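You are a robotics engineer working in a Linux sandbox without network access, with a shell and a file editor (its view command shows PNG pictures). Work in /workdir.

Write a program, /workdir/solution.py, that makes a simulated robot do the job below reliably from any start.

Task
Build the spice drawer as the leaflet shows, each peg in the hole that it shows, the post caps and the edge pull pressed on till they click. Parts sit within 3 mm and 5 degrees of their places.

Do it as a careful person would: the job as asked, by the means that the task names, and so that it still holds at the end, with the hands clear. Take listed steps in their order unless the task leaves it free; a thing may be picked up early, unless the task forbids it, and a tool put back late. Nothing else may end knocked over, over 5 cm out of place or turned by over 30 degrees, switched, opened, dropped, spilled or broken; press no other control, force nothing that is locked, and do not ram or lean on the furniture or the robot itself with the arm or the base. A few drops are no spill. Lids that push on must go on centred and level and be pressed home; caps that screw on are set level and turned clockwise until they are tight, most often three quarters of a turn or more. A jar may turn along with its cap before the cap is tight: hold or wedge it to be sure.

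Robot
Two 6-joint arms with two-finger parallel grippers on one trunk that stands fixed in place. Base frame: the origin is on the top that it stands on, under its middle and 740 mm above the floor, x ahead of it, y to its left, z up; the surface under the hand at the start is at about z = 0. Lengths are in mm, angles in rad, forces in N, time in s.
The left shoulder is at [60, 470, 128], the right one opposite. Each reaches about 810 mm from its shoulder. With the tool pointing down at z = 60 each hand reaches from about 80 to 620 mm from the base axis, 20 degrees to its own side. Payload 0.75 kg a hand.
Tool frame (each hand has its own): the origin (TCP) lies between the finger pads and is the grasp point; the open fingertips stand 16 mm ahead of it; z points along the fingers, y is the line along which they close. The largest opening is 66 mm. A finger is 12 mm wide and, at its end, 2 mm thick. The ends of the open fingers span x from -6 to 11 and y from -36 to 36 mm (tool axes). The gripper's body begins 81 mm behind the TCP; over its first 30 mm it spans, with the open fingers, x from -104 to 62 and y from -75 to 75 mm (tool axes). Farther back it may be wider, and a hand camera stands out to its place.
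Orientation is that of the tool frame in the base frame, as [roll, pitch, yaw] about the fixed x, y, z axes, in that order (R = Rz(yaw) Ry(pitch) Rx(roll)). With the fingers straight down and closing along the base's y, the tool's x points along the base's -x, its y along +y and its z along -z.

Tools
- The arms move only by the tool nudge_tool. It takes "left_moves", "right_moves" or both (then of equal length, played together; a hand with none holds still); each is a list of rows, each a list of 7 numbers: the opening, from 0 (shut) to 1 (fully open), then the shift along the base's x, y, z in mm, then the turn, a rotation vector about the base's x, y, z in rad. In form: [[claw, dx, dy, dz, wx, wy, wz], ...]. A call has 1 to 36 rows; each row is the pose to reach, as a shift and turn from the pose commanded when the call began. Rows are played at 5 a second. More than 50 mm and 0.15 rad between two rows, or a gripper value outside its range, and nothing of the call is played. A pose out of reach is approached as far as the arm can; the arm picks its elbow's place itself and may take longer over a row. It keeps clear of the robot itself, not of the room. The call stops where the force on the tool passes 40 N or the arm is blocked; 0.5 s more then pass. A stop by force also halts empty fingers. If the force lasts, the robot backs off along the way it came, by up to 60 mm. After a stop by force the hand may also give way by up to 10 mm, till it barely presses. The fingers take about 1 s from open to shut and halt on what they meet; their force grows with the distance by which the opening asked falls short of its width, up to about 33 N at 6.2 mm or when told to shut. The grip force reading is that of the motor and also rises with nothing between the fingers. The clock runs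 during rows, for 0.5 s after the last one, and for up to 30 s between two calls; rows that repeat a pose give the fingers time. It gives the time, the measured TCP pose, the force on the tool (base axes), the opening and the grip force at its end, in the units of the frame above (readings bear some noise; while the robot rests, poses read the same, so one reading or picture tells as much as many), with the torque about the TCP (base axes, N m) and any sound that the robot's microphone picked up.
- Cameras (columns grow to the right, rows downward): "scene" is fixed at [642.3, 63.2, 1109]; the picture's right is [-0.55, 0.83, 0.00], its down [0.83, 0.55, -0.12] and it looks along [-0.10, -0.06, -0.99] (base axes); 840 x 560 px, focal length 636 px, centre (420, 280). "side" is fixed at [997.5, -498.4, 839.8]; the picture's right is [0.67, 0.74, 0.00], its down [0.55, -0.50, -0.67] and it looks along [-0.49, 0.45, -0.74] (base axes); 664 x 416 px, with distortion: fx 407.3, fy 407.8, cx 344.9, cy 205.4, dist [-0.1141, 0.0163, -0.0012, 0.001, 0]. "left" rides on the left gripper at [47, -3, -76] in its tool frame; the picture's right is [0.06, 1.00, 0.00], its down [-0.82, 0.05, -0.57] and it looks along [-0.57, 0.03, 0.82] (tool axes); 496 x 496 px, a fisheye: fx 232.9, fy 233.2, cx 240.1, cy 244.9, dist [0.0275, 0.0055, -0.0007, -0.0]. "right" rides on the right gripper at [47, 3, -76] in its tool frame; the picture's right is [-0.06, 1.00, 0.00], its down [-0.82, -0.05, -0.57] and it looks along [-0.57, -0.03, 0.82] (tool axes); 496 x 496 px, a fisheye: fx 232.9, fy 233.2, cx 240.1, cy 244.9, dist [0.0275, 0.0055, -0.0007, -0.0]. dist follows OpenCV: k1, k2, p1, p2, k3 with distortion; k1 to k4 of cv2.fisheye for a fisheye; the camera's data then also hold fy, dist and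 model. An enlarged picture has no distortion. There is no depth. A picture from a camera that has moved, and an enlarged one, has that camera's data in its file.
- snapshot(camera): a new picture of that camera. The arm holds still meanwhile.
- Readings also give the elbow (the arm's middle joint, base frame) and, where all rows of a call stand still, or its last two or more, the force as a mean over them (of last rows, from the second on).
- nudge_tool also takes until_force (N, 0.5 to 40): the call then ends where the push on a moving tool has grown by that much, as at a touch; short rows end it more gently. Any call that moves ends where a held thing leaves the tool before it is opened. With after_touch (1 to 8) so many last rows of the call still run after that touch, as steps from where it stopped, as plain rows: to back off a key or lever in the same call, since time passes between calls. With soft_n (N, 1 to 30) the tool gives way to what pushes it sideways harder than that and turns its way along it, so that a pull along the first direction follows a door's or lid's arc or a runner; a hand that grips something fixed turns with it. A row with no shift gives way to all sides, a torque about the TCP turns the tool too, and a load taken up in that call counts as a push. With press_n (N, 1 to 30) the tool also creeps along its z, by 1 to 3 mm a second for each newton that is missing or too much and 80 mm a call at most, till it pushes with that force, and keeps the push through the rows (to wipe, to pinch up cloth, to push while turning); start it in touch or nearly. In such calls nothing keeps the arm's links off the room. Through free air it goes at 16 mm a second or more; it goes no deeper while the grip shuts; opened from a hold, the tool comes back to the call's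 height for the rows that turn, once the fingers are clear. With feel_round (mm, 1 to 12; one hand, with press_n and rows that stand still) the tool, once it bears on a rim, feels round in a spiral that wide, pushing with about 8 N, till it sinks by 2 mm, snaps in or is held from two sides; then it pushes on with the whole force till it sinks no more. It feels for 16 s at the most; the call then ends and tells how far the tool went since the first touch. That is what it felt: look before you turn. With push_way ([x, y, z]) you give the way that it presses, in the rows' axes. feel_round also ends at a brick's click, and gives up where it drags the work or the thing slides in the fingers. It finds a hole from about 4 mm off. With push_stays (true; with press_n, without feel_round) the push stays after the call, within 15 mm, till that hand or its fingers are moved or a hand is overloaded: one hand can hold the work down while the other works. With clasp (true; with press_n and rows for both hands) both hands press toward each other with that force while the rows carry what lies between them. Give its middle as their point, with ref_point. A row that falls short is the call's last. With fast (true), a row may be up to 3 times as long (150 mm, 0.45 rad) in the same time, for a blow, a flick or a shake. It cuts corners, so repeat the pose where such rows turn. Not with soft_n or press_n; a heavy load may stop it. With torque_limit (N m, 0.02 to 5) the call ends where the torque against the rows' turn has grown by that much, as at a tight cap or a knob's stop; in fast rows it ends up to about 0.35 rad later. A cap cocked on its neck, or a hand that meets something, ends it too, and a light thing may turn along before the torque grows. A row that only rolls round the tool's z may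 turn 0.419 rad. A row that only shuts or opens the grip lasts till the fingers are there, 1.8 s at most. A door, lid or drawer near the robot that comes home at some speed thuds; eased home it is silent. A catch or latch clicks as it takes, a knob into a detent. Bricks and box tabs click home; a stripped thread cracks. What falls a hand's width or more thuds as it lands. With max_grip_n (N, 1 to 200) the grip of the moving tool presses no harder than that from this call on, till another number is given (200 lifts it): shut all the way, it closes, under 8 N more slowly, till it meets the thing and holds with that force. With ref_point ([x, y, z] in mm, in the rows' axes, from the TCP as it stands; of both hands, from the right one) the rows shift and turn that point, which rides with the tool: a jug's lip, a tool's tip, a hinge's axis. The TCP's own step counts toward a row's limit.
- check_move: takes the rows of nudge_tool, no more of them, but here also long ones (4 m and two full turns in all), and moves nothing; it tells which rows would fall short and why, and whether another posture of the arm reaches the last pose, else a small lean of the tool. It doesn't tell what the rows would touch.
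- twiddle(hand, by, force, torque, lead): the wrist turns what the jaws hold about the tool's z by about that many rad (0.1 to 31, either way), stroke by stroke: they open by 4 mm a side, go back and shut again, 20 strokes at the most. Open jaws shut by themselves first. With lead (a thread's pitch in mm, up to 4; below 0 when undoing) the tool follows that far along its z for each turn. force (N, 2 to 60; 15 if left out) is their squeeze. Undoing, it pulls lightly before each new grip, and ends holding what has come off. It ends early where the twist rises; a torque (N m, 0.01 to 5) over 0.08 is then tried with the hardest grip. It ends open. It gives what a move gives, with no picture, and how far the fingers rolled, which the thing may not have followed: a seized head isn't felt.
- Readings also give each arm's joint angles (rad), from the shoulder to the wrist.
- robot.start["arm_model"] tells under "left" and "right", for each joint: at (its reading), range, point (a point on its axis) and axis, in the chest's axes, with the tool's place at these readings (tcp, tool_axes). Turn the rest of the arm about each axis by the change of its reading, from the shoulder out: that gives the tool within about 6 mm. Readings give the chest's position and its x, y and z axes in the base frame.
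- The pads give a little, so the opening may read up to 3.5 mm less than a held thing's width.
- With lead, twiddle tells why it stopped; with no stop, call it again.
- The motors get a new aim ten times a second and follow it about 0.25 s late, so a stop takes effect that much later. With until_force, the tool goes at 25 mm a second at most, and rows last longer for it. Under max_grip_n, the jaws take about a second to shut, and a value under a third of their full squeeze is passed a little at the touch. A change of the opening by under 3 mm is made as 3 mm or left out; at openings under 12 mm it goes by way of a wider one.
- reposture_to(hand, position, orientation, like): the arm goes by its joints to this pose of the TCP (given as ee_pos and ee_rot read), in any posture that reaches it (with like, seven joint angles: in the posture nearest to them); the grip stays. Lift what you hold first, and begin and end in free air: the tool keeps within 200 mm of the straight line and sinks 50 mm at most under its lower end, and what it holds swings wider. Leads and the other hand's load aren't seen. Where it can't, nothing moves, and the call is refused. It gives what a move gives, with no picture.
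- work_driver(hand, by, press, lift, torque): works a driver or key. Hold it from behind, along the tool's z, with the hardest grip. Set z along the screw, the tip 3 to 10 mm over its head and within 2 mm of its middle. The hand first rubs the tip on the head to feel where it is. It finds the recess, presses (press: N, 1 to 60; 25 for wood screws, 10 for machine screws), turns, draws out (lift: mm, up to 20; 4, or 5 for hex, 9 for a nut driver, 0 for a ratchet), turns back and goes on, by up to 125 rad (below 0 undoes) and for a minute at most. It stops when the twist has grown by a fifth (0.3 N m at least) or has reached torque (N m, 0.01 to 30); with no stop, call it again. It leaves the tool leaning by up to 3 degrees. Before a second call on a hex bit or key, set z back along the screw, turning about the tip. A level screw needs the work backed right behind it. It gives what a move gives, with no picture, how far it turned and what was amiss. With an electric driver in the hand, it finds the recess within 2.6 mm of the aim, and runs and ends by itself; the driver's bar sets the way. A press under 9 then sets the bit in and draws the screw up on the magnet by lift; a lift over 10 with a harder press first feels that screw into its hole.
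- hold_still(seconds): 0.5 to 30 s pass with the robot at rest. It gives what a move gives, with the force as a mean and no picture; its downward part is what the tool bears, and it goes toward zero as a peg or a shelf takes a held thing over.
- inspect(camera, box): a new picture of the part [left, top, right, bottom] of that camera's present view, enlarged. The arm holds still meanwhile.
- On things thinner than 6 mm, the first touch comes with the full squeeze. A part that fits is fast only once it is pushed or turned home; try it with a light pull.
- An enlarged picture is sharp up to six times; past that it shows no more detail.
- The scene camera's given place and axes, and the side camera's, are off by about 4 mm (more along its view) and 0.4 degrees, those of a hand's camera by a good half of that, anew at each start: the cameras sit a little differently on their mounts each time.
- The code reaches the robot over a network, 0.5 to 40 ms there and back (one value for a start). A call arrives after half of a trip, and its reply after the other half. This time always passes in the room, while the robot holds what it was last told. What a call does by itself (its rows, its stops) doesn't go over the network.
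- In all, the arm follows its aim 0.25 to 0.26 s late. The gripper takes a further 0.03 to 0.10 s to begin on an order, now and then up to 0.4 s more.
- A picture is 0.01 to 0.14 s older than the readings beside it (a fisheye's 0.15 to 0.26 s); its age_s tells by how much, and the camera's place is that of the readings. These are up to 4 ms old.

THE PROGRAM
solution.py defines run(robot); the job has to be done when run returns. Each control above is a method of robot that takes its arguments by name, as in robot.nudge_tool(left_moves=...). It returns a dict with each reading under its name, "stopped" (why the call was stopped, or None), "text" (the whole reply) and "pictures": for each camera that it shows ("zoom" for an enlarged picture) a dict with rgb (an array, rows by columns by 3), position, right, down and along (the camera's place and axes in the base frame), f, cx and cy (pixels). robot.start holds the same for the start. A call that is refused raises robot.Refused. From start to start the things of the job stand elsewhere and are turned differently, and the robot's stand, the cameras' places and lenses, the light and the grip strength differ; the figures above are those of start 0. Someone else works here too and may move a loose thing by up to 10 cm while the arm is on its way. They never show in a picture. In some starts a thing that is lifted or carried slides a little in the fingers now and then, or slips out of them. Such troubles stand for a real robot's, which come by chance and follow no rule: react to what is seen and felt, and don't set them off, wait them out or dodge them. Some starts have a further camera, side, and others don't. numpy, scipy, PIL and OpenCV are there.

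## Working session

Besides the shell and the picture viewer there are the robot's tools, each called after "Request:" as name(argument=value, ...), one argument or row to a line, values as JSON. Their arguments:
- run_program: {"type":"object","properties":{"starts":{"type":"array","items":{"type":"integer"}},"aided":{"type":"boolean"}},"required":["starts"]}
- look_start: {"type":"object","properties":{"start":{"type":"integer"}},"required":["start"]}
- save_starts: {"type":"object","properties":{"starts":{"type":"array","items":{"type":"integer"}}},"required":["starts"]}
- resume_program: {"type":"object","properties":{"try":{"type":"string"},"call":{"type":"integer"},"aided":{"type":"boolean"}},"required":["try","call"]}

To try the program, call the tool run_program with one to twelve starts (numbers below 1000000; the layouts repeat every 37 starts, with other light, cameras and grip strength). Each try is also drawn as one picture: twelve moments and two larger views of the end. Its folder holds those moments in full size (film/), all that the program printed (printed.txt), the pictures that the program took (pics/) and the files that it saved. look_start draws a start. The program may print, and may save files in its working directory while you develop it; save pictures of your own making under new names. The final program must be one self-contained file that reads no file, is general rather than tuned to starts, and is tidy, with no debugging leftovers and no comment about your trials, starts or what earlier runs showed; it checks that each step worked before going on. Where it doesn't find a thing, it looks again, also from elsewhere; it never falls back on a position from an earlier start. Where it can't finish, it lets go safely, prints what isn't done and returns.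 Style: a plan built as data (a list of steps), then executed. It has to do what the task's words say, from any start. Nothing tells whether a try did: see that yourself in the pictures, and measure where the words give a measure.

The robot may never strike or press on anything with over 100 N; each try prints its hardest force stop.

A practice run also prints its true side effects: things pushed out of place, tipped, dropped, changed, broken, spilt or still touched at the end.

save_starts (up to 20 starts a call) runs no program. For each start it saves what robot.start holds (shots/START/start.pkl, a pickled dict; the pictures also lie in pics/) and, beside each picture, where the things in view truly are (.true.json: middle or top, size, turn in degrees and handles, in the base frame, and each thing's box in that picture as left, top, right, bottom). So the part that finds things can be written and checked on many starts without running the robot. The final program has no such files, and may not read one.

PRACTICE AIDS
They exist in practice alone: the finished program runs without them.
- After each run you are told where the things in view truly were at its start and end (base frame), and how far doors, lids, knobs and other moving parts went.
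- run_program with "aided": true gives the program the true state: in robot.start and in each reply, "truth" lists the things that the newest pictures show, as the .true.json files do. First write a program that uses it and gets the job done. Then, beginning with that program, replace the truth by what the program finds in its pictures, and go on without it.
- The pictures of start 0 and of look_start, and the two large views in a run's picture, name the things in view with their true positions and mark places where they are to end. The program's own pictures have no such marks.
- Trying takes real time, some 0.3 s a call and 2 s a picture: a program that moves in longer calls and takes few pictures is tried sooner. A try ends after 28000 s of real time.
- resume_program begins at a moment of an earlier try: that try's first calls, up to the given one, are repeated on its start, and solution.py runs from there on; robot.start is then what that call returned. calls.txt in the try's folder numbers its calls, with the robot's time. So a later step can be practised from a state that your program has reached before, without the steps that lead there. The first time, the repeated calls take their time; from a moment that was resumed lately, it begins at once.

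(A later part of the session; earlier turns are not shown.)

```bash
cd /workdir && cat src/kinds.py && cat src/main.py
```

```text
# ---------------------------------------------------------------- the hand and the ways to hold each kind of part

FINGER_SLICES = (0, 5, 11, 18, 28, 42, 62, 97)
HAND_BODY = [box(-20, 33, -75, 75, -112, -81), box(36, 64, -18, 18, -100, -74), box(-104, -60, -25, 25, -145, -85),
             box(-30, 35, -40, 40, -225, -112)]
LINKS = [Shape(boxes, spacing=1e3) for boxes in ([square(22, 170, 300), box(-30, 80, -52, 52, 270, 330)],
                                                 [box(-25, 25, -50, 50, -25, 55), box(-20, 20, -27, 27, 55, 200)], [box(-25, 25, -40, 40, -110, 22)])]
HAND_CAMERA = np.array([47.0, 0.0, -76.0])
PAD = np.array([(x, 0, z) for x in np.arange(-3, 8, 2.5) for z in np.arange(-5, 16, 2.5)])
PAD_MIDDLE = at(2, 0, 6)
OPEN_FINGERS = Lines([line for s in (-1, 1) for line in [((8, s * 36.6, 15), (14.7, s * 46.2, -14)), ((-4.4, s * 34.3, 14), (-11.8, s * 34.3, -30)),
                                                         ((-3, s * 34.1, 16), (5, s * 32.5, 16))]])


def finger_boxes(opening, closing=None):
    """The two tapering fingers in the tool's frame; with closing, all the room that they sweep as they shut to that width."""
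    inner = (opening if closing is None else closing) / 2
    return [box(-4.2 - 0.168 * far, 7.6 + 0.24 * far, s * inner, s * (opening / 2 + min(2.5 + 0.33 * far, 26)), 16 - far, 16 - near)
            for s in (-1, 1) for near, far in zip(FINGER_SLICES, FINGER_SLICES[1:])]


def hand_blocks(opening, closing=None, margin=4.0):
    return Blocks.joined([Blocks.of(finger_boxes(opening, closing)), Blocks.of(HAND_BODY, margin)])


def link_poses(shoulder, q):
    _, upper, elbow, fore, _, _ = arm_frames(shoulder, q)
    return upper @ rot_y(-ELBOW_SET), elbow, fore


def link_blocks(shoulder, q):
    return Blocks.joined([shape.blocks.at(T) for shape, T in zip(LINKS, link_poses(shoulder, q))])


@dataclass
class Faces:
    """Two opposite faces to grip: the middle plane (x and z of frame), its outline, and where on it the pads may lie."""
    frame: np.ndarray
    width: float
    outline: tuple
    xs: tuple
    zs: tuple
    least_cover: float = 0.55
    cost: float = 0.0
    margin: float = 4.0


class Kind:
    """A kind of thing: its shape and colour, the turns that leave it the same, its grips, the noses that go in first,
    the ways it can rest on a top (the best first), and the twins, turns that change its look by no more than some marks."""

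    def __init__(self, name, shape, colour=None, faces=(), turns=1, lever=40.0, noses=((0, 0, -15),), rests=(SAME,), twins=(), marks=None, margin=0.0):
        self.name, self.shape, self.colour, self.faces = name, shape, colour, faces
        self.lever, self.twins, self.marks, self.margin = lever, twins, marks, margin
        self.rests = [shifted(R, -UP * apply(R, shape.corners)[:, 2].min()) for R in rests]
        self.size = np.ptp(shape.corners, axis=0)
        self.long = self.size.max() > 100
        self.turns, self.noses = rot_z(np.arange(turns) * 2 * np.pi / turns), np.array(noses, float)
        self._grips = None

    def blindness(self):
        """A cost for each grip with which the hand's camera can't see past the fingers to any of the noses."""
        back = inv(self.grips[0])
        rays = self.noses @ back[:, :3, :3].transpose(0, 2, 1) + back[:, None, :3, 3] - HAND_CAMERA
        angle = np.arctan2(-rays[..., 0], rays[..., 2]) / DEG
        return 2 * (ramp(angle, 15, 27) + ramp(angle, -12, -24)).min(1)

    @property
    def grips(self):
        """Tool poses in the part's frame, with the width of each grip and a cost for its weakness."""
        if self._grips is None:
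            self._grips = [np.concatenate(column) for column in zip(*map(self._grips_on, self.faces))]
        return self._grips

    def shun(self, G):
        """Makes the grips that are like one that failed cost more."""
        grips, _, cost = self.grips
        D = inv(self.turns @ G)[:, None] @ grips
        cost += 1.5 * np.exp(-(norm(D[..., :3, 3]) / 20) ** 2 - (4 - np.einsum("...ii", D)) / 0.3 ** 2).max(0)

    def _grips_on(self, faces):
        x, z, angle, roll = (a.ravel() for a in np.meshgrid(faces.xs, faces.zs, np.arange(-180, 180, 7.5) * DEG, (0, np.pi)))
        G = pose(np.c_[x, 0 * x, z]) @ rot_y(angle) @ rot_z(roll) @ inv(PAD_MIDDLE)
        P = G[:, None, :3, 3] + PAD @ G[:, :3, :3].transpose(0, 2, 1)
        x0, x1, z0, z1 = faces.outline
        cover = ((P[..., 0] > x0) & (P[..., 0] < x1) & (P[..., 2] > z0) & (P[..., 2] < z1)).mean(1)
        G, cover = faces.frame @ G[cover >= faces.least_cover], cover[cover >= faces.least_cover]
        hand = hand_blocks(faces.width + 20, faces.width + 1.6)
        hand.half = hand.half + np.multiply(faces.margin, (1, 0, 1))
        free = hand.at(G).clearance(self.shape.blocks, 1.0) > 0
        off_centre = norm((G @ PAD_MIDDLE)[:, :3, 3] - self.shape.middle)
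        return G[free], np.full(free.sum(), faces.width), (faces.cost + 2 * (1 - cover) ** 2 + (off_centre / self.lever) ** 2)[free]


def panel_kind(name, shape, colour, turns=1, lever=60.0):
    """A panel is held by its faces; one that lies flat, by a pair of ribs or, if it is low enough, by its edges."""
    length, half, height = shape.boxes[0, 1]
    xs = np.arange(-8 * ((length - 14) // 8), length - 13, 8)
    faces = [Faces(SAME, 2 * half, (-length, length, 0, height), xs[(np.abs(xs) < 50) | (xs % 16 == 0)], (height - 20, height - 13, height - 7, 12))]
    ribs = [b for b in shape.boxes if b[1, 2] == RIB_HEIGHT]
    for x in [rib[1, 0] + 3.5 for rib in ribs[::2]]:
        faces.append(Faces(at(x, half + 2.5) @ QUARTER, 15, (-2.5, 2.5, 0, RIB_HEIGHT), (8.5, 9.5), (27, 35, 43), 0.1, 1.0, 0.5))
    if height < 56:
        faces.append(Faces(at(0, 0, height / 2) @ LYING, height, (-length, length, -3, 3), (-24, 0, 24), (-10.5, -9, 9, 10.5), 0.1, 2.0, 0.5))
    rests = [SAME, LYING, inv(LYING)][:3 if ribs else 2]
    return Kind(name, shape, colour, faces, turns, lever, [(-length, 0, 0), (length, 0, 0)], rests[::-1] if height < 56 else rests,
                half_turns((0, 0, height / 2)) if ribs else (), Shape(ribs) if ribs else None)


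def half_turns(point):
    return [turned_about(SAME, point, np.pi * axis) for axis in np.eye(3)]


QUARTER, LYING, UPSIDE_DOWN = rot_z(np.pi / 2), rot_x(np.pi / 2), rot_x(np.pi)
PEG_KIND = Kind("peg", PEG, "green", [Faces(SAME, 18, (-9, 9, 0, 55), [0], range(10, 51, 8), 0.7),
                                      Faces(SAME, 18, (-9, 9, 0, 55), (-7, -4, 4, 7), (12, 26, 42), 0.5, 1.5)], turns=24, rests=(SAME, LYING))
POST_KIND = Kind("post", POST, "grey", [Faces(F, 22, (-11, 11, 0, 80), *where) for F in (SAME, QUARTER)
                                        for where in [([0], range(12, 73, 10), 0.8), ((-4, 4), (42, 62), 0.6, 1.5)]],
                 lever=50.0, rests=LYING @ rot_z(np.arange(4) * np.pi / 2), twins=rot_z(np.arange(1, 4) * np.pi / 2), marks=POST_SLOTS)
CAP_KIND = Kind("cap", CAP, "black", [Faces(SAME, 28.5, (-14, 14, -8, 4), range(-9, 10, 3), (-2, 3, 5.5), 0.25),
                                      Faces(SAME, 28.5, (-14, 14, -8, 4), (-14, -12, 12, 14), (-2, 1), 0.33, 1.0),
                                      Faces(SAME, 28.5, (-14, 14, -8, 4), range(-6, 7, 3), (-9.5, -7), 0.25, 0.5)],
                turns=4, lever=12.0, noses=[(0, 0, -25)], rests=(SAME, LYING), twins=half_turns(CAP.middle)[:1], marks=CAP_HOLLOW)
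PULL_KIND = Kind("edge pull", PULL, "brass", [Faces(at(9.1, 0) @ QUARTER, 40.6, (-40, 40, -6, 2.6), range(-32, 33, 8), zs, 0.25, cost)
                                              for zs, cost in (((0, 2, 4), 0), ((-9.5, -7.5), 0.5))],
                 noses=[(0, -40, -15), (0, 40, -15)], rests=(SAME, UPSIDE_DOWN), twins=half_turns(PULL.middle), marks=PULL_SEAM)
FRONT_KIND = panel_kind("oak front panel", FRONT, "oak", lever=40.0)
BACK_KIND = panel_kind("back panel", BACK, "grey")
RIBBED_KIND = panel_kind("ribbed side panel", RIBBED, "grey")
PLAIN_KIND = panel_kind("plain side panel", PLAIN, "grey", turns=2)
LONG_KIND = panel_kind("long divider", LONG, "yellow")
SHORT_KIND = panel_kind("short divider", SHORT, "yellow", turns=2)
BOTTOM_KIND, TRAY_KIND, RACK_KIND = Kind("drawer bottom", BOTTOM), Kind("tray", TRAY), Kind("rack", RACK)
LEAFLET_KIND = Kind("leaflet", LEAFLET, "grey", margin=8.0)


# ---------------------------------------------------------------- the job

ATTEMPTS = 8
# A fit or a plan that has nothing to go on ends in one of the errors that follow Trouble.
FAILURES = (Trouble, ValueError, IndexError, cv2.error)


@dataclass
class Chore:
    """A step that fits no part."""
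    aim: str
    action: object
    done: bool = False

    def __str__(self):
        return self.aim

    def do(self, cell):
        self.action(cell)
        self.done = True


def plan(holes):
    """The leaflet's steps; places are in the frame of the drawer bottom, with x to its front."""
    corners = [at(108, -128), at(108, 128, 0, 90), at(-108, -128, 0, -90), at(-108, 128, 0, 180)]
    uprights = [Step(PEG_KIND, at(x, y), push_in, (11.2,)) for x, y in holes] + [Step(POST_KIND, corner, push_in, (13.7,)) for corner in corners]
    rest = [Step(RIBBED_KIND, at(0, -128), slide_in, (80,)),
            Step(PLAIN_KIND, at(0, 128), slide_in, (80,)),
            Step(FRONT_KIND, at(108.4, 0, 0, 90), slide_in, (80,)),
            Step(BACK_KIND, at(-108, 0, 0, -90), slide_in, (80,)),
            Step(LONG_KIND, at(-2.5, 0, 0, 180), slide_in, (70, 52), drop=10),
            *[Step(SHORT_KIND, at(x, -64, 0, 90), slide_in, (70, 53), drop=10) for x in (-35, 35)],
            *[Step(CAP_KIND, shifted(corner, UP * POST_HEIGHT), cap_on, (8,), dip=10 * DEG) for corner in corners],
            Step(PULL_KIND, at(108, 0, NOTCH_HEIGHT), pull_on, (10,), dip=5 * DEG)]
    return [Chore("the caps laid out", share_caps),
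            Chore("the drawer bottom within reach", lambda cell: bring_within_reach(cell, uprights + rest)), *uprights,
            Chore("the drawer within reach", lambda cell: bring_within_reach(cell, rest)), *rest, Chore("a last look", look_round)]


def take_stock(cell):
    """Finds everything on the table and calibrates the arms; gives the holes for the pegs."""
    clear_the_view(cell)
    cell.board = seek(cell, BOTTOM_KIND, find_board)
    seek(cell, LEAFLET_KIND, find_leaflet)
    seek(cell, RACK_KIND, find_holder, RACK_TOP, 3)
    seek(cell, TRAY_KIND, find_holder, TRAY_TOP, 8)
    look_round(cell)
    for arm in cell.arms:
        insist(cell, calibrate, arm)
    for kind in STOCK:
        if cell.lacks(kind):
            seek(cell, kind, find_part)
    for peg in cell.loose(PEG_KIND):
        peg.glimpse = None if peg.T[2, 2] > 0.99 else peg.glimpse
    return seek(cell, LEAFLET_KIND, read_leaflet)


def withdraw(cell):
    """Takes the strain off the arms and brings them out of the way, with what they still hold."""
    for arm in cell.arms:
        arm.relax()
        if arm.load and not arm.holds:
            cell.forget(arm.load)
            arm.load = None
        if not arm.load and arm.width > 66 * arm.claw + 2:
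            arm.grip(arm.width + RELEASE_SPREAD, rows=2)
        cell.back_off(arm)
    cell.park()


def insist(cell, action, *more):
    """Tries an action till it works, taking stock anew after each trouble."""
    for attempt in range(1, ATTEMPTS + 1):
        try:
            if attempt > 1:
                withdraw(cell)
                look_round(cell)
            return action(cell, *more)
        except FAILURES as trouble:
            log('TROUBLE', trouble, 'call', CALLS[0], '' if isinstance(trouble, Trouble) else 'BUG ' + traceback.format_exc())  #dev
            tripped(cell)  #dev
            if attempt == ATTEMPTS:
                raise
            print(f"Trying again, as {trouble}.")


def advance(cell, steps):
    """Does the first step that isn't done; that may be an earlier one whose part has come loose."""
    step = next(step for step in steps if not step.done)
    if any(arm.load and arm.load.kind is not getattr(step, "kind", None) for arm in cell.arms):
        let_go(cell)
    try:
        step.do(cell)
    except NoWay:
        if any(arm.load for arm in cell.arms):
            let_go(cell)
        else:
            for part in [part for part in cell.things if part.strayed and not part.fitted and part.kind is getattr(step, "kind", CAP_KIND)][:1]:
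                lay_aside(cell, part)
            bring_within_reach(cell, [s for s in steps if isinstance(s, Step)])
        raise


def let_go(cell):
    withdraw(cell)
    for arm in cell.arms:
        if arm.load:
            set_down(cell, arm)
    cell.park()


def run(robot):
    cell, steps = Cell(robot), None
    try:
        steps = plan(take_stock(cell))
        for _ in range(len(steps) + ATTEMPTS):
            if not all(step.done for step in steps):
                insist(cell, advance, steps)
    except FAILURES as trouble:
        print(f"Stopped, as {trouble}.")
        try:
            let_go(cell)
        except FAILURES as more:
            print(f"The hands couldn't be cleared, as {more}.")
    undone = ["the whole drawer"] if steps is None else [str(step) for step in steps if not step.done]
    print("Not done: " + "; ".join(undone) if undone else "The spice drawer is built.")
```

```bash
cd /workdir && cat src/arm.py && cat src/cell.py
```

```text
# ---------------------------------------------------------------- the arms

class Trouble(Exception):
    """A move or a check that didn't come out as it should."""


class Snag(Trouble):
    """A part that is still in the hand hasn't gone into its place."""


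class NoWay(Trouble):
    """No arm can bring a part to its place as things stand."""


class Link:
    """The robot's controls, with the latest readings."""

    def __init__(self, robot):
        self.robot, self.now, self.clicks = robot, dict(robot.start), 0
        self.lenses = {camera: View(camera, picture) for camera, picture in robot.start["pictures"].items()}

    def call(self, name, **arguments):
        try:
            reply = getattr(self.robot, name)(**arguments)
        except self.robot.Refused as refusal:
            raise Trouble(f"{name} was refused: {refusal}") from None
        self.now.update(reply)
        self.clicks += sum(line.startswith("heard") and ("snap" in line or "click" in line) for line in reply["text"].splitlines())
        called(name, arguments, reply)  #dev
        return reply

    def picture(self, camera):
        return View(camera, self.call("snapshot", camera=camera)["pictures"][camera])

    def close_up(self, camera, T, points, most=6.0):
        """An enlarged picture of the points, from the camera at T."""
        frame = self.lenses[camera].box_round(T, points, most)
        return View(camera, self.call("inspect", camera=camera, box=[int(round(b)) for b in frame])["pictures"]["zoom"])


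class Arm:
    """One arm. Poses given to it are true ones: it learns how its readings err, and allows for its joints' sag and friction."""

    ERROR_SPREAD = np.r_[np.array([1.5, 1.0, 1.0, 3, 3, 4]) * DEG, 10, 10, 3, 0.4, 0.4, 0.6, np.full(3, 0.25 * DEG)]
    # In mrad: a joint's sag and friction, as a constant and for each metre of the hand's lever about it.
    SAG = np.array([[0, -6.6, 0, 0, 0, 0], [0, 55.6, 31.1, 132, 95, 0]])
    FRICTION = np.array([[5.2, 0, 7.8, 1.5, 1.4, 4.2], [0, 26.5, 0, 0, 0, 0]])
    STIFFNESS = np.array([43.0, 265.0, 227.0, 78.0, 37.0, 10.0]) * 1e3

    def __init__(self, link, hand):
        self.link, self.hand, self.side, self.base, self.other = link, hand, SIDE[hand], SHOULDER[hand], None
        self.mount = inv(self.read_pose()) @ link.lenses[hand].T
        self.error, self.sightings, self.bias = np.zeros(15), [], SAME
        self.aim, self.meant, self.aim_known = self.read_joints(), self.read_joints(), False
        self.trim, self.lead, self.push, self.claw = np.zeros(6), np.zeros(6), np.zeros(6), 1.0
        self.load, self.load_width, self.grasp = None, 0.0, SAME

    def reading(self, name):
        return self.link.now[f"{self.hand}_{name}"]

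    def read_pose(self):
        return pose(self.reading("ee_pos"), Rotation.from_euler("xyz", self.reading("ee_rot")).as_matrix())

    def read_joints(self):
        return joints(self.base, self.read_pose())

    @property
    def width(self):
        return self.reading("width")

    @property
    def holds(self):
        return self.width > self.load_width - 4

    def modelled(self, read, error):
        return forward(self.base + error[6:9], read + error[:6])

    @property
    def shoulder(self):
        return self.base + self.error[6:9]

    def posture(self, T):
        """The true joint angles with the tool at T."""
        return joints(self.shoulder, T)

    @property
    def T(self):
        """Where the tool truly is."""
        return self.bias @ self.modelled(self.read_joints(), self.error)

    @property
    def camera_in_tool(self):
        return self.mount @ small_pose(self.error[9:])

    @property
    def camera(self):
        return self.T @ self.camera_in_tool

    @property
    def shapes(self):
        """The hand and the links, each with its pose."""
        hand = Shape(finger_boxes(self.width + 1) + HAND_BODY, spacing=1e3)
        return [(hand, self.T), *zip(LINKS, link_poses(self.shoulder, self.read_joints() + self.error[:6]))]

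    def joints_for(self, T):
        """What the joints read with the tool truly at T."""
        return self.posture(inv(self.bias) @ T) - self.error[:6]

    def learn(self, camera, spread):
        """Takes in where the camera was seen to be, and fits the errors of the readings anew."""
        floor = np.diag(np.r_[0.5, 0.5, 0.5, np.full(3, 0.12 * DEG)] ** 2)
        self.sightings.append((self.read_joints(), inv(camera), np.linalg.cholesky(np.linalg.inv(spread + floor)).T))
        read, back, weight = (np.array(column) for column in zip(*self.sightings))

        def misses(error):
            D = back @ self.modelled(read, error) @ self.mount @ small_pose(error[9:])
            return np.einsum("nij,nj->ni", weight, np.c_[D[:, :3, 3], turn_vector(D[:, :3, :3])])

        for _ in range(2):
            r = misses(self.error)
            J = np.stack([(misses(self.error + d) - r) * 1e3 for d in np.diag(self.ERROR_SPREAD * 1e-3)], -1)
            w = 1 / (1 + (r ** 2).sum(1) / 20) if len(r) > 4 else np.ones(len(r))
            H = np.einsum("n,nij,nik->jk", w, J, J) + np.eye(15)
            g = np.einsum("n,nij,ni->j", w, J, r) + self.error / self.ERROR_SPREAD
            self.error = self.error - np.linalg.solve(H, g) * self.ERROR_SPREAD

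    def correct(self, camera):
        """Makes up, for moves nearby, what is left between the model and where the camera was seen to be."""
        self.bias = squared_up(camera @ inv(self.modelled(self.read_joints(), self.error) @ self.camera_in_tool))

    def levers(self, q, force, point):
        """The torque in each joint of a force at a point of the tool."""
        return np.r_[force, np.cross(forward(self.base, q)[:3, :3] @ point, force)] @ jacobian(q)

    def slack(self, q):
        """How far weight pulls each joint past its aim, and how far friction lets it stand off from there."""
        lever = self.levers(q, -UP, (0, 0, -130)) / 1000
        sag = (self.SAG[0] + self.SAG[1] * lever) / 1000 + self.trim
        if self.load:
            shape = self.load.kind.shape
            sag += self.levers(q, -UP * shape.weight, apply(self.load.local, shape.middle)) / self.STIFFNESS
        return sag, (self.FRICTION[0] + self.FRICTION[1] * np.abs(lever)) / 1000

    def rows(self, aims):
        start, poses = forward(self.base, self.aim), forward(self.base, np.array(aims))
        return np.c_[np.full(len(poses), self.claw), poses[:, :3, 3] - start[:3, 3], turn_vector(poses[:, :3, :3] @ start[:3, :3].T)].tolist()

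    def lose_aim(self):
        """After a stop the robot takes the place where the arm stands for its aim."""
        self.aim, self.push, self.aim_known = self.read_joints(), np.zeros(6), False
        self.stand()

    def renew_aim(self):
        """In free air, gives the arm an aim that is known again."""
        if not self.aim_known:
            aim = self.read_joints() - self.slack(self.read_joints())[0]
            T = forward(self.base, aim)
            self.link.call("reposture_to", hand=self.hand, position=T[:3, 3].tolist(),
                           orientation=Rotation.from_matrix(T[:3, :3]).as_euler("xyz").tolist())
            self.aim, self.aim_known = aim, True
            self.stand()

    def play(self, aims):
        return play(self.link, {self: aims})

    def aims_along(self, path, forces=(0, 0, 0), point=(0, 0, 0)):
        """Aims that lead each joint along the path by as much as friction holds it back, with a point of the tool pushing, eased in."""
        aims, before = [], self.push
        for i, (q, force) in enumerate(zip(path, np.broadcast_to(forces, (len(path), 3)))):
            sag, friction = self.slack(q)
            self.push = before + (self.levers(q, force, point) / self.STIFFNESS - before) * min(1, (i + 1) / min(4, len(path)))
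            self.lead = np.clip(self.lead + 4 * (q - self.meant), -friction, friction)
            self.meant = q
            aims.append(np.clip(q + self.lead + self.push - sag, JOINT_LOW, JOINT_HIGH))
        return aims

    def line(self, poses, speed):
        """Joint angles, a row apart, along straight lines from where the arm is meant to be through the poses."""
        way = [self.bias @ self.modelled(self.meant, self.error)]
        for goal in poses:
            start = way[-1]
            distance, angle = gap(start, goal)
            count = int(max(1, np.ceil(distance / speed), np.ceil(angle / min(0.12, speed / 150))))
            way += [blend(start, goal, (i + 1) / count) for i in range(count)]
        return self.joints_for(np.array(way[1:]))

    def glide(self, path):
        """Follows joint angles through free air, and trims the sag by where the arm comes to rest."""
        aims = self.aims_along(path)
        if not self.play(aims + aims[-1:]):
            raise Trouble(f"a move of the {self.hand} arm was cut short ({self.link.now['stopped']})")
        miss = self.read_joints() - self.meant
        missed(self, miss)  #dev
        shortfall = norm((jacobian(self.meant) @ miss)[:3])
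        self.aim_known &= shortfall < 9
        if shortfall > 18:
            self.lose_aim()
            raise Trouble(f"the {self.hand} arm fell short")
        self.trim = 0.9 * self.trim + 0.2 * np.clip(miss, -0.01, 0.01)
        self.stand()

    def stand(self):
        """Takes the place where the arm stands for the one that is meant."""
        self.meant = self.read_joints()
        sag, friction = self.slack(self.meant)
        self.lead = np.clip(self.aim - self.push + sag - self.meant, -friction, friction)

    def go(self, *poses, speed=25.0):
        self.glide(self.line(poses, speed))

    def swing(self, *postures):
        """Goes through the joint angles, straight in joint space and easing at each."""
        path = [self.meant]
        for q in postures:
            count = int(np.abs((q - path[-1]) * [1, 1, 0.8, 0.6, 0.6, 0.6]).max() / 0.06) + 3
            path += list(path[-1] + (q - path[-1]) * (1 - np.cos(np.linspace(0, np.pi, count + 1)[1:, None])) / 2)
        self.glide(path[1:])

    def bear(self, poses, force, point, speed=3.0):
        """Goes through poses with a point of the tool pushing by a force; says whether it ran to the end."""
        path = list(self.line(poses, speed))
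        return self.play(self.aims_along(path + path[-1:] * max(1, 4 - len(path)), force, point))

    def give(self, point):
        """The matrix that tells how far a point of the tool gives to a force."""
        J = np.array([self.levers(self.meant, axis, point) for axis in np.eye(3)])
        return J / self.STIFFNESS @ J.T

    def slack_aims(self, weight=0.0):
        """Aims that take the strain off the arm where it stands, but for a weight with which it bears down."""
        self.stand()
        self.lead = np.zeros(6)
        return self.aims_along([self.meant] * 4, -UP * weight)

    def relax(self, weight=0.0):
        self.play(self.slack_aims(weight))

    def grip(self, width, rows=1):
        self.claw = min(1.0, width / 66)
        self.play([self.aim] * rows)


def play(link, aims):
    """Sends the arms' joint aims together, a row for each and more where they lie far apart; says whether all were played."""
    arms, steps = list(aims), []
    way = np.array([[arm.aim, *aims[arm]] for arm in arms]).transpose(1, 0, 2)
    for last, aim in zip(way, way[1:]):
        distance, angle = np.max([gap(forward(arm.base, a), forward(arm.base, b)) for arm, a, b in zip(arms, last, aim)], 0)
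        steps += list(np.linspace(last, aim, int(max(distance / 42, angle / 0.13)) + 2)[1:])
    for first in range(0, len(steps), 36):
        batch = dict(zip(arms, np.transpose(steps[first:first + 36], (1, 0, 2))))
        reply = link.call("nudge_tool", **{arm.hand + "_moves": arm.rows(batch[arm]) for arm in arms})
        for arm in arms:
            arm.aim = batch[arm][-1]
            arm.aim_known &= f"{arm.hand} hand out of reach" not in reply["text"]
            if reply["stopped"]:
                arm.lose_aim()
        if reply["stopped"]:
            return False
    return True


# ---------------------------------------------------------------- the robot among its things

TABLE = Blocks.of(box(-300, 1000, -1000, 1000, -100, 0))
ROBOT_FRAME = Blocks.of([box(-80, 90, -70, 70, 0, 1200)] + [square(half, 0, top, 60, 470 * side) for side in (-1, 1) for half, top in ((112, 45), (68, 175))])
PARKED = {hand: joints(SHOULDER[hand], tool_pose((300, 500 * side, 320), 0, 0.1)) for hand, side in SIDE.items()}
STANDING, LEANING, EDGE_ON = (4, 4, 0.4, 1.0, 0.3, 3), (3, 3, 0.4, 2, 2, 3), (1, 4, 0.4, 1.0, 0.3, 3)
HELD = (4, 0.8, 4, 0.8, 4, 0.8)
CAMERA_OFF = offset_grid((3, 3), (3, 3), 0, (2.5, 0.5), (2.5, 0.5), (1, 1))
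GONE, SEEN, WELL_SEEN = 0.3, 0.45, 0.7
LEEWAY = 4.0


class Thing:
    """A part or a fixture. Its pose is kept in the frame of the thing or arm that holds it.
    A part has strayed if it was found away from its place; glimpse is then the picture that showed it, till it has been sized up."""

    def __init__(self, kind, T, holder=None):
        self.kind, self.fitted, self.score, self.strayed, self.glimpse = kind, False, WELL_SEEN, False, None
        self.put(T, holder)

    def put(self, T, holder=None):
        self.holder, self.local = holder, squared_up(T if holder is None else inv(holder.T) @ T)

    @property
    def T(self):
        return self.local if self.holder is None else self.holder.T @ self.local

    @property
    def corners(self):
        return apply(self.T, self.kind.shape.corners)

    @property
    def pivot(self):
        """The frame in which it is apt to shift: between the pads if held, else under its middle, with z as upright as may be."""
        if isinstance(self.holder, Arm):
            return inv(self.local) @ PAD_MIDDLE @ rot_y(np.arctan2(*self.holder.T[2, [0, 2]]))
        return SAME if self.T[2, 2] > 0.9 else inv(self.T) @ pose(apply(self.T, self.kind.shape.middle))


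class Cell:
    """The arms, the cameras, and what is known of the things on the table."""

    def __init__(self, robot):
        self.link = Link(robot)
        self.arms = left, right = [Arm(self.link, hand) for hand in SIDE]
        left.other, right.other = right, left
        self.scene = self.link.lenses["scene"].T
        self.things, self.board, self.home, self.wood, self.last_views = [], None, None, {}, []
        self.random = np.random.default_rng(0)

    def add(self, kind, T, holder=None):
        self.things.append(Thing(kind, T, holder))
        return self.things[-1]

    def forget(self, part):
        part.fitted = False
        self.things.remove(part)

    @property
    def drawer(self):
        """The drawer bottom and all that is fitted to it."""
        return [t for t in self.things if t is self.board or t.fitted]

    @property
    def fixtures(self):
        return [t for t in self.things if t.kind in (BOTTOM_KIND, TRAY_KIND, RACK_KIND)]

    def in_the_way(self, part):
        """Whether a loose part lies on the drawer bottom or close by it."""
        return part.holder in (None, self.board) and part.kind.shape.blocks.at(part.T).clearance(BOTTOM.blocks.at(self.board.T), 60.0) < 60

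    def loose(self, kind):
        return [t for t in self.things if t.kind is kind and not t.fitted]

    def lacks(self, kind):
        return sum(t.kind is kind for t in self.things) < STOCK.count(kind)

    def support(self, point, inset=0.0):
        """The fixture under a point, if there is one."""
        for fixture in self.fixtures:
            low, high = fixture.kind.shape.boxes[0]
            if (np.abs(apply(inv(fixture.T), point) - (low + high) / 2) < (high - low) / 2 - inset)[:2].all():
                return fixture
        return None

    def level(self, point, inset=0.0):
        """The height of the top under a point."""
        fixture = self.support(point, inset)
        return fixture.T[2, 3] if fixture else 0.0

    def height(self, shape, T):
        """How far a shape at T is over the tops under its corners."""
        return min(corner[2] - self.level(corner, 4) for corner in apply(T, shape.corners))

    # ---- keeping clear

    def obstacles(self, *but):
        standing = [t for t in self.things if t not in but and not isinstance(t.holder, Arm)]
        return Blocks.joined([TABLE, ROBOT_FRAME] + [t.kind.shape.blocks.at(t.T, t.kind.margin) for t in standing])

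    @staticmethod
    def bulk(arm, read):
        """The arm's links, hand and load with the joints at these readings."""
        tools = arm.modelled(read, arm.error)
        parts = [link_blocks(arm.shoulder, read + arm.error[:6]).at(SAME), hand_blocks(max(arm.width, 66 * arm.claw), margin=2).at(tools)]
        return Blocks.joined(parts + ([arm.load.kind.shape.blocks.at(tools @ arm.load.local)] if arm.load else []))

    def travel(self, arm, goal):
        """Takes an arm to a tool pose, or to joint readings, by a way that keeps clear of everything."""
        arm.renew_aim()
        arm.stand()
        arm.bias = SAME
        goal = goal if goal.ndim == 1 else arm.joints_for(goal)
        arm.swing(*self.clear_way(arm, arm.meant, goal), goal)

    def clear_way(self, arm, start, goal):
        """Postures to pass between two others: the first detour that is clear, or else the best one, improved by small changes."""
        fixed = Blocks.joined([self.obstacles(), self.bulk(arm.other, arm.other.read_joints())])
        tight = self.bulk(arm, np.array([start, goal])).clearance(fixed, 30.0)

        def rated(vias):
            stops = [start, *vias, goal]
            path = np.vstack([np.linspace(a, b, int(np.abs(b - a).max() / 0.04) + 2) for a, b in zip(stops, stops[1:])])
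            if (path[:, 4] < min(0.25, start[4], goal[4])).any() or (path < JOINT_LOW).any() or (path > JOINT_HIGH).any():
                return np.inf, np.inf, vias
            away = norm(forward(arm.base, path)[:, None, :3, 3] - forward(arm.base, np.array([start, goal]))[:, :3, 3])
            lack = np.maximum(np.minimum(22, (tight - 3 + 0.12 * away).min(1)) - self.bulk(arm, path).clearance(fixed, 22.0), 0)
            return lack.max() + lack.sum() / 10, lack.max(), vias

        best, detours = (np.inf, np.inf, []), self.detours(arm, start, goal)
        for _ in range(600):
            vias = next(detours, None)
            if vias is None:
                vias = np.array(list(best[2]) or [(start + goal) / 2])
                vias = vias + self.random.normal(0, 0.15, vias.shape) * (self.random.random(vias.shape) < 0.3)
            best = min(best, rated(vias), key=lambda way: way[0])
            if best[0] == 0:
                break
        if best[0] > 0 or _ > 16: log('  travel', arm.hand[0], goal, 'tries', _, 'short %.1f' % best[1], tight)  #dev
        if best[1] > 8 or tight[1] < -LEEWAY:
            raise Trouble(f"there is no clear way for the {arm.hand} arm")
        return best[2]

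    def travel_near(self, arm, poses):
        """Travels to the first of the tool poses that is within reach and well clear, or else to the clearest."""
        arm.bias = SAME
        read = arm.joints_for(np.array(poses))
        room = self.bulk(arm, read).clearance(self.obstacles(), 15.0)
        self.travel(arm, read[np.argmax(room - 100 * np.isinf(awkwardness(read + arm.error[:6])) - 100 * (read[:, 2] < 0.35))])

    def detours(self, arm, start, goal):
        """Lists of postures to pass on the way, the shortest first."""
        def raised(q, height):
            up = arm.joints_for(shifted(arm.modelled(q, arm.error), UP * height))
            return up if np.isfinite(awkwardness(up)) else q - [0, height / norm(forward(arm.base, q)[:2, 3] - arm.base[:2]), 0, 0, 0, 0]

        for first, last in sorted(itertools.product((0, 50, 100, 170), repeat=2), key=sum):
            yield [raised(q, height) for q, height in ((start, first), (goal, last)) if height]
        for _ in range(100):
            first, last = self.random.choice((0, 30, 80, 150), 2)
            middle = start + (goal - start) * self.random.uniform(0.2, 0.8, 6) + self.random.normal([0, -0.3, 0.1, 0, 0, 0], 0.25)
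            yield [raised(start, first), middle, raised(goal, last)]

    def back_off(self, arm):
        """Takes a hand straight out from among things: upward, or if empty along its fingers where that is clearer."""
        arm.stand()
        ways = []
        for way in [UP] + ([] if arm.load else [-arm.T[:3, 2]]):
            poses = shifted(arm.T, np.arange(0, 125, 8)[:, None] * way)
            read = arm.joints_for(poses)
            room = self.bulk(arm, read).clearance(self.obstacles(), 8.0)
            last = np.argmax(room - 100 * (read[:, 2] < min(0.45, read[0, 2])))
            ways.append((room[1:last + 1].min(initial=8.0), last, poses[last]))
        _, last, T = max(ways, key=lambda way: way[0])
        if last:
            arm.go(T, speed=6)

    def park(self, *arms):
        for arm in arms or self.arms:
            if np.abs(arm.read_joints() - PARKED[arm.hand]).max() > 0.1:
                self.travel(arm, PARKED[arm.hand])

    # ---- looking

    def eye(self, camera):
        return next((arm.camera for arm in self.arms if arm.hand == camera), self.scene)

    def sight(self, views, free=(), used=(), sigma=None):
        """Sets up a fit of the free things (each with its spread) and, if sigma is given, the cameras, helped by the used things;
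        all else only hides. Gives the sight, and the bodies of the things and of the cameras, these by their names."""
        cameras = {view.camera: Body(None, self.eye(view.camera), sigma) for view in views}

        def body(shape, T, holder, *more):
            carrier = cameras.get(holder.hand) if isinstance(holder, Arm) else None
            return Body(shape, T if carrier is None else inv(carrier.T) @ T, *more, carrier=carrier)

        things = {t: body(t.kind.shape, t.T, t.holder, free[t] if t in free else None, t in free or t in used, t.pivot) for t in self.things}
        robot = [body(shape, T, arm, None, False) for arm in self.arms for shape, T in arm.shapes]
        return Sight({view: cameras[view.camera] for view in views}, [*things.values(), *robot]), things | cameras

    def from_above(self, free):
        """Fits things in a close-up from the scene camera; gives their bodies, and leaves it to the caller to believe them."""
        sight, bodies = self.sight([self.link.close_up("scene", self.scene, np.vstack([t.corners for t in free]))], free)
        sight.refine((10, 6, 3, 2))
        shown('above', sight, bodies, free, self)  #dev
        return bodies

    def from_hands(self, targets, free, used, offsets=None):
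        """Fits things, and the cameras if there are used things to go by, in two pictures from each of the hands: a whole one and
        a close-up of its target points. The free things are first sought at the offsets. Gives the bodies."""
        pairs = [(self.link.picture(arm.hand), self.link.close_up(arm.hand, arm.camera, points, 3.0)) for arm, points in targets.items()]
        self.last_views = [view for pair in pairs for view in pair]
        dump(self, self.last_views, free, used, offsets)  #dev
        return self.fit_views(pairs, free, used, offsets)  #dev

    def fit_views(self, pairs, free, used, offsets):  #dev
        sight, bodies = self.sight(self.last_views, free, used, (2.5, 2.5, 2.5, 1, 1, 1) if used else None)
        biases = {bodies[arm.hand]: arm.bias for arm in self.arms if arm.hand in bodies}
        starts = [inv(biases.get(b, SAME)) @ b.T for b in sight.free]
        scenery = [b for b in sight.bodies if b.used and b.carrier is None]
        for pair in pairs if used else ():
            camera = sight.views[pair[0]]
            Sight(dict.fromkeys(pair, camera), sight.bodies).only(camera, scenery, sight.search(camera, CAMERA_OFF, pair[:1], scenery))
        view, slack = (pairs[0][0], 2) if len(pairs) == 1 else (pairs[1][1], 3)
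        for body in [bodies[t] for t in free if offsets is not None]:
            sight.only(body, [body], sight.search(body, offsets, [view], [body], slack, keep=4))
        sight.refine((4, 2), starts)
        shown('hand ' + ' '.join(pair[0].camera[0] for pair in pairs), sight, bodies, free, self)  #dev
        for group in ([t for t in used if t not in free], [t for t in used if t is self.board]):
            scores, counts = np.array([(bodies[t].score, bodies[t].count) for t in group]).reshape(-1, 2).T
            if counts.sum() > 80 and scores @ counts < SEEN * counts.sum():
                raise Trouble("things aren't where they were")
        return bodies

    def believe(self, bodies, things=()):
        """Takes over fitted poses: first those of the hands' cameras, then those of the things."""
        for arm in self.arms:
            if arm.hand in bodies:
                arm.correct(bodies[arm.hand].T)
        for thing in things:
            thing.put(bodies[thing].placed, thing.holder)

    def watch(self, arm, poses):
        """Takes the other hand to where it sees an arm's load from the side as that goes through the poses, and is out of its way."""
        tools = poses @ inv(arm.load.local)
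        swept = [self.bulk(arm, q) for q in arm.joints_for(np.array([arm.T, *tools, tools[-1] @ at(0, 0, -STAND_OFF)]))]
        self.look_on(arm.other, arm.load, poses, tools[0, :3, 1], swept, [[(arm.shapes[0][0], T)] for T in tools])

    def look_on(self, watcher, part, poses, way, swept=(), hands=((),)):
        """Takes a hand to where it sees a part in each of the poses, as far as may be along a way or against it.
        It keeps off the swept blocks and looks past the hand that goes with each pose."""
        watcher.grip(66)
        watcher.bias = SAME
        points = part.kind.shape.points[self.random.permutation(len(part.kind.shape.points))[:60]]
        points = np.array([apply(T, points) for T in poses])
        grid = np.meshgrid(np.arange(0, 360, 15) * DEG, np.arange(30, 81, 12) * DEG, np.arange(4) * np.pi / 2, (0, 0.25), (130, 170, 220, 280, 350))
        heading, pitch, roll, lean, distance = (a.ravel() for a in grid)
        eyes = tool_pose(points.mean((0, 1)), heading, pitch) @ rot_z(roll) @ pose(-distance[:, None] * UP)
        posts = eyes @ rot_y(lean) @ pose(-HAND_CAMERA)
        cost = awkwardness(watcher.posture(posts)) / 2 + 4 * (1 - np.abs(eyes[:, :3, 2] @ way)) + distance / 150
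        if np.isinf(cost.min()):
            raise Trouble(f"the {watcher.hand} hand can't get a look at the {part.kind.name}")
        posts, cost = posts[np.isfinite(cost)], cost[np.isfinite(cost)]
        room = self.bulk(watcher, watcher.joints_for(posts)).clearance(Blocks.joined([self.obstacles(), *swept]), 40.0)
        cost += 2 * ramp(room, 40, 18) + 100 * ramp(room, 18, -20)
        posts, cost = posts[np.argsort(cost)[:80]], np.sort(cost)[:80]
        standing = [(t.kind.shape, t.T) for t in self.things if t is not part and not isinstance(t.holder, Arm)]
        screens = [Group(standing + list(hand)) for hand in hands]
        fingers, lens = watcher.shapes[0][0], self.link.lenses[watcher.hand]
        for (i, T), (screen, P) in itertools.product(enumerate(posts), zip(screens, points)):
            camera = T @ watcher.camera_in_tool
            hidden = screen.hides(camera[:3, 3], P) | fingers.hides(HAND_CAMERA, apply(inv(T), P))
            cost[i] += 6 * (hidden | ~lens.inside(lens.project(apply(inv(camera), P)), 25)).mean() / len(poses)
        log('  watch %.1f' % cost.min(), (posts[cost.argmin()] @ watcher.camera_in_tool)[:3, 3] - points.mean((0, 1)), 'y', way)  #dev
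        self.travel(watcher, posts[cost.argmin()])
```

```bash
cd /workdir && head -c 1500 runs/064_start160/printed.txt; echo; head -20 runs/064_start160/calls.txt | cut -c1-300; ls runs/064_start160 | head -20; cat src/geo.py
```

```text
^^^^^^^^^^^^^^^^^^^^^^^^^^^^^^^^^^^^^^^^^^^^^^^^^^^^^^^^^^^^^^^^^^^
  File "solution.py", line 1335, in swing
    self.glide(path[1:])
    ~~~~~~~~~~^^^^^^^^^^
  File "solution.py", line 1316, in glide
    raise Trouble(f"the {self.hand} arm fell short")
<run_path>.Trouble: the right arm fell short


1 4.8 s nudge_tool
2 5.5 s reposture_to
3 7.4 s nudge_tool
calls.txt
film
film.png
log.txt
misses.pkl
pics
printed.txt
seen
solution.py
"""Builds the spice drawer of the leaflet with two arms.

The overhead camera finds the drawer bottom, the rack, the tray and the parts, and reads the pegs' holes off the leaflet.
Each arm learns how its readings err by looking at the drawer bottom. plan() then lists the steps as data, and run() works
through them: a part is picked up, passed to the other hand if need be, and fitted while the free hand's camera looks on.
Every step is checked by sight or sound; after a trouble the program takes stock anew and tries again.

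Lengths are in mm, angles in rad and forces in N.
"""
import functools
import itertools
from dataclasses import dataclass

import cv2
import numpy as np
from scipy.spatial.transform import Rotation

# ---------------------------------------------------------------- poses (4 x 4 matrices; most helpers also take stacks)

UP = np.array([0.0, 0.0, 1.0])
DEG = np.pi / 180
SAME = np.eye(4)


def norm(v):
    return np.linalg.norm(v, axis=-1)


def unit(v):
    return np.asarray(v, float) / max(norm(v), 1e-9)


def ramp(value, low, high):
    return np.clip((value - low) / (high - low), 0, 1)


def turn(vector):
    return cv2.Rodrigues(np.asarray(vector, float))[0]


def turn_vector(R):
    return Rotation.from_matrix(R).as_rotvec()


def pose(p=(0, 0, 0), R=np.eye(3)):
    T = np.zeros(np.broadcast_shapes(np.shape(p)[:-1], np.shape(R)[:-2]) + (4, 4))
    T[..., :3, :3], T[..., :3, 3], T[..., 3, 3] = R, p, 1
    return T


def about(axis, angle):
    i, j = (axis + 1) % 3, (axis + 2) % 3
    T = np.tile(SAME, np.shape(angle) + (1, 1))
    T[..., i, i] = T[..., j, j] = np.cos(angle)
    T[..., j, i], T[..., i, j] = np.sin(angle), -np.sin(angle)
    return T


def rot_x(angle):
    return about(0, angle)


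def rot_y(angle):
    return about(1, angle)


def rot_z(angle):
    return about(2, angle)


def at(x, y, z=0.0, degrees=0.0):
    return pose((x, y, z)) @ rot_z(degrees * DEG)


def inv(T):
    R = np.swapaxes(T[..., :3, :3], -1, -2)
    return pose(-(R @ T[..., :3, 3:])[..., 0], R)


def squared_up(T):
    u, _, vt = np.linalg.svd(T[:3, :3])
    return pose(T[:3, 3], u @ vt)


def apply(T, points):
    return np.asarray(points, float) @ T[:3, :3].T + T[:3, 3]


def shifted(T, d):
    return pose(T[..., :3, 3] + d, T[..., :3, :3])


def turned_about(T, point, vector):
    return pose(point) @ pose(R=turn(vector)) @ pose(-np.asarray(point)) @ T


def small_pose(d):
    return pose(d[:3], turn(d[3:]))


def as_vector(T):
    return np.r_[T[:3, 3], turn_vector(T[:3, :3])]


def yaw_of(T):
    return np.arctan2(T[1, 0], T[0, 0])


def gap(A, B):
    """Distance and angle between two poses."""
    return norm(A[:3, 3] - B[:3, 3]), norm(turn_vector(A[:3, :3].T @ B[:3, :3]))


def blend(A, B, s):
    w = turn_vector(B[:3, :3] @ A[:3, :3].T)
    return pose(A[:3, 3] + s * (B[:3, 3] - A[:3, 3]), turn(s * w) @ A[:3, :3])


def tool_pose(point, heading, pitch):
    """The tool at a point, leaning from straight down by pitch so that it points along heading."""
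    return pose(point) @ rot_z(heading) @ rot_y(np.pi - np.asarray(pitch))


# ---------------------------------------------------------------- arm kinematics

SIDE = {"left": 1, "right": -1}
SHOULDER = {hand: np.array([60.0, 470.0 * side, 128.0]) for hand, side in SIDE.items()}
UPPER_ARM, FOREARM, HAND_LENGTH, ELBOW_SET = np.hypot(300, 59.55), 300.0, 199.7, np.arctan2(59.55, 300)
JOINT_LOW = np.array([-3.0, -1.75, 0.25, -3.0, 0.05, -3.0])
JOINT_HIGH = np.array([3.0, 1.2, 3.05, 3.0, 2.15, 3.0])


def arm_frames(shoulder, q):
    """The frames of the six joints; the last is that of the tool."""
    waist = pose(shoulder) @ rot_z(q[..., 0])
    upper = waist @ rot_y(q[..., 1] + ELBOW_SET)
    elbow = upper @ at(0, 0, UPPER_ARM) @ rot_y(q[..., 2] - ELBOW_SET)
    fore = elbow @ at(0, 0, FOREARM) @ rot_z(q[..., 3])
    wrist = fore @ rot_y(q[..., 4])
    return waist, upper, elbow, fore, wrist, wrist @ at(0, 0, HAND_LENGTH) @ rot_z(q[..., 5])


def forward(shoulder, q):
    return arm_frames(shoulder, q)[-1]


def joints(shoulder, T):
    """Joint angles for a tool pose, with the wrist bent downward; a pose too far away gives the straight arm."""
    d = T[..., :3, 3] - HAND_LENGTH * T[..., :3, 2] - shoulder
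    waist = np.arctan2(d[..., 1], d[..., 0])
    bend = np.arccos(np.clip((norm(d) ** 2 - UPPER_ARM ** 2 - FOREARM ** 2) / (2 * UPPER_ARM * FOREARM), -1, 1))
    upper = np.arctan2(norm(d[..., :2]), d[..., 2]) - np.arctan2(FOREARM * np.sin(bend), UPPER_ARM + FOREARM * np.cos(bend))
    W = rot_y(-upper - bend) @ rot_z(-waist) @ T
    return np.stack([waist, upper - ELBOW_SET, bend + ELBOW_SET, np.arctan2(W[..., 1, 2], W[..., 0, 2]),
                     np.arccos(np.clip(W[..., 2, 2], -1, 1)), np.arctan2(W[..., 2, 1], -W[..., 2, 0])], -1)


def awkwardness(q):
    """Grows as a posture nears the straight arm, the straight wrist or a joint's stop; infinite where it is of no use."""
    room = np.stack([q[..., 2] - 0.6, 2.95 - q[..., 2], 1.15 - q[..., 1], q[..., 1] + 1.5, q[..., 4] - 0.3, 2.07 - q[..., 4],
                     (2.4 - np.abs(q[..., 3])) / 3, 2.9 - np.abs(q[..., 5]), 1.9 - np.abs(q[..., 0])], -1)
    cost = ramp(room, np.array([0.5, 0.3, 0.2, 0.3, 0.5, 0.2, 0.5, 0.3, 0.3]), 0) ** 2 * [4, 2, 1, 1, 2, 1, 2, 1, 1] + 60 * np.maximum(-room, 0)
    return np.where((room > [-0.18, 0, -0.02, 0, -0.13, 0, 0, 0, 0]).all(-1), cost.sum(-1), np.inf)


def jacobian(q):
    """Shift and turn of the tool, in base axes, for each joint."""
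    frames = arm_frames(np.zeros(3), q)
    tip = frames[-1][:3, 3]
    axes = [F[:3, k] for F, k in zip(frames, (2, 1, 1, 2, 1, 2))]
    return np.array([np.r_[np.cross(a, tip - F[:3, 3]), a] for a, F in zip(axes, frames)]).T
```

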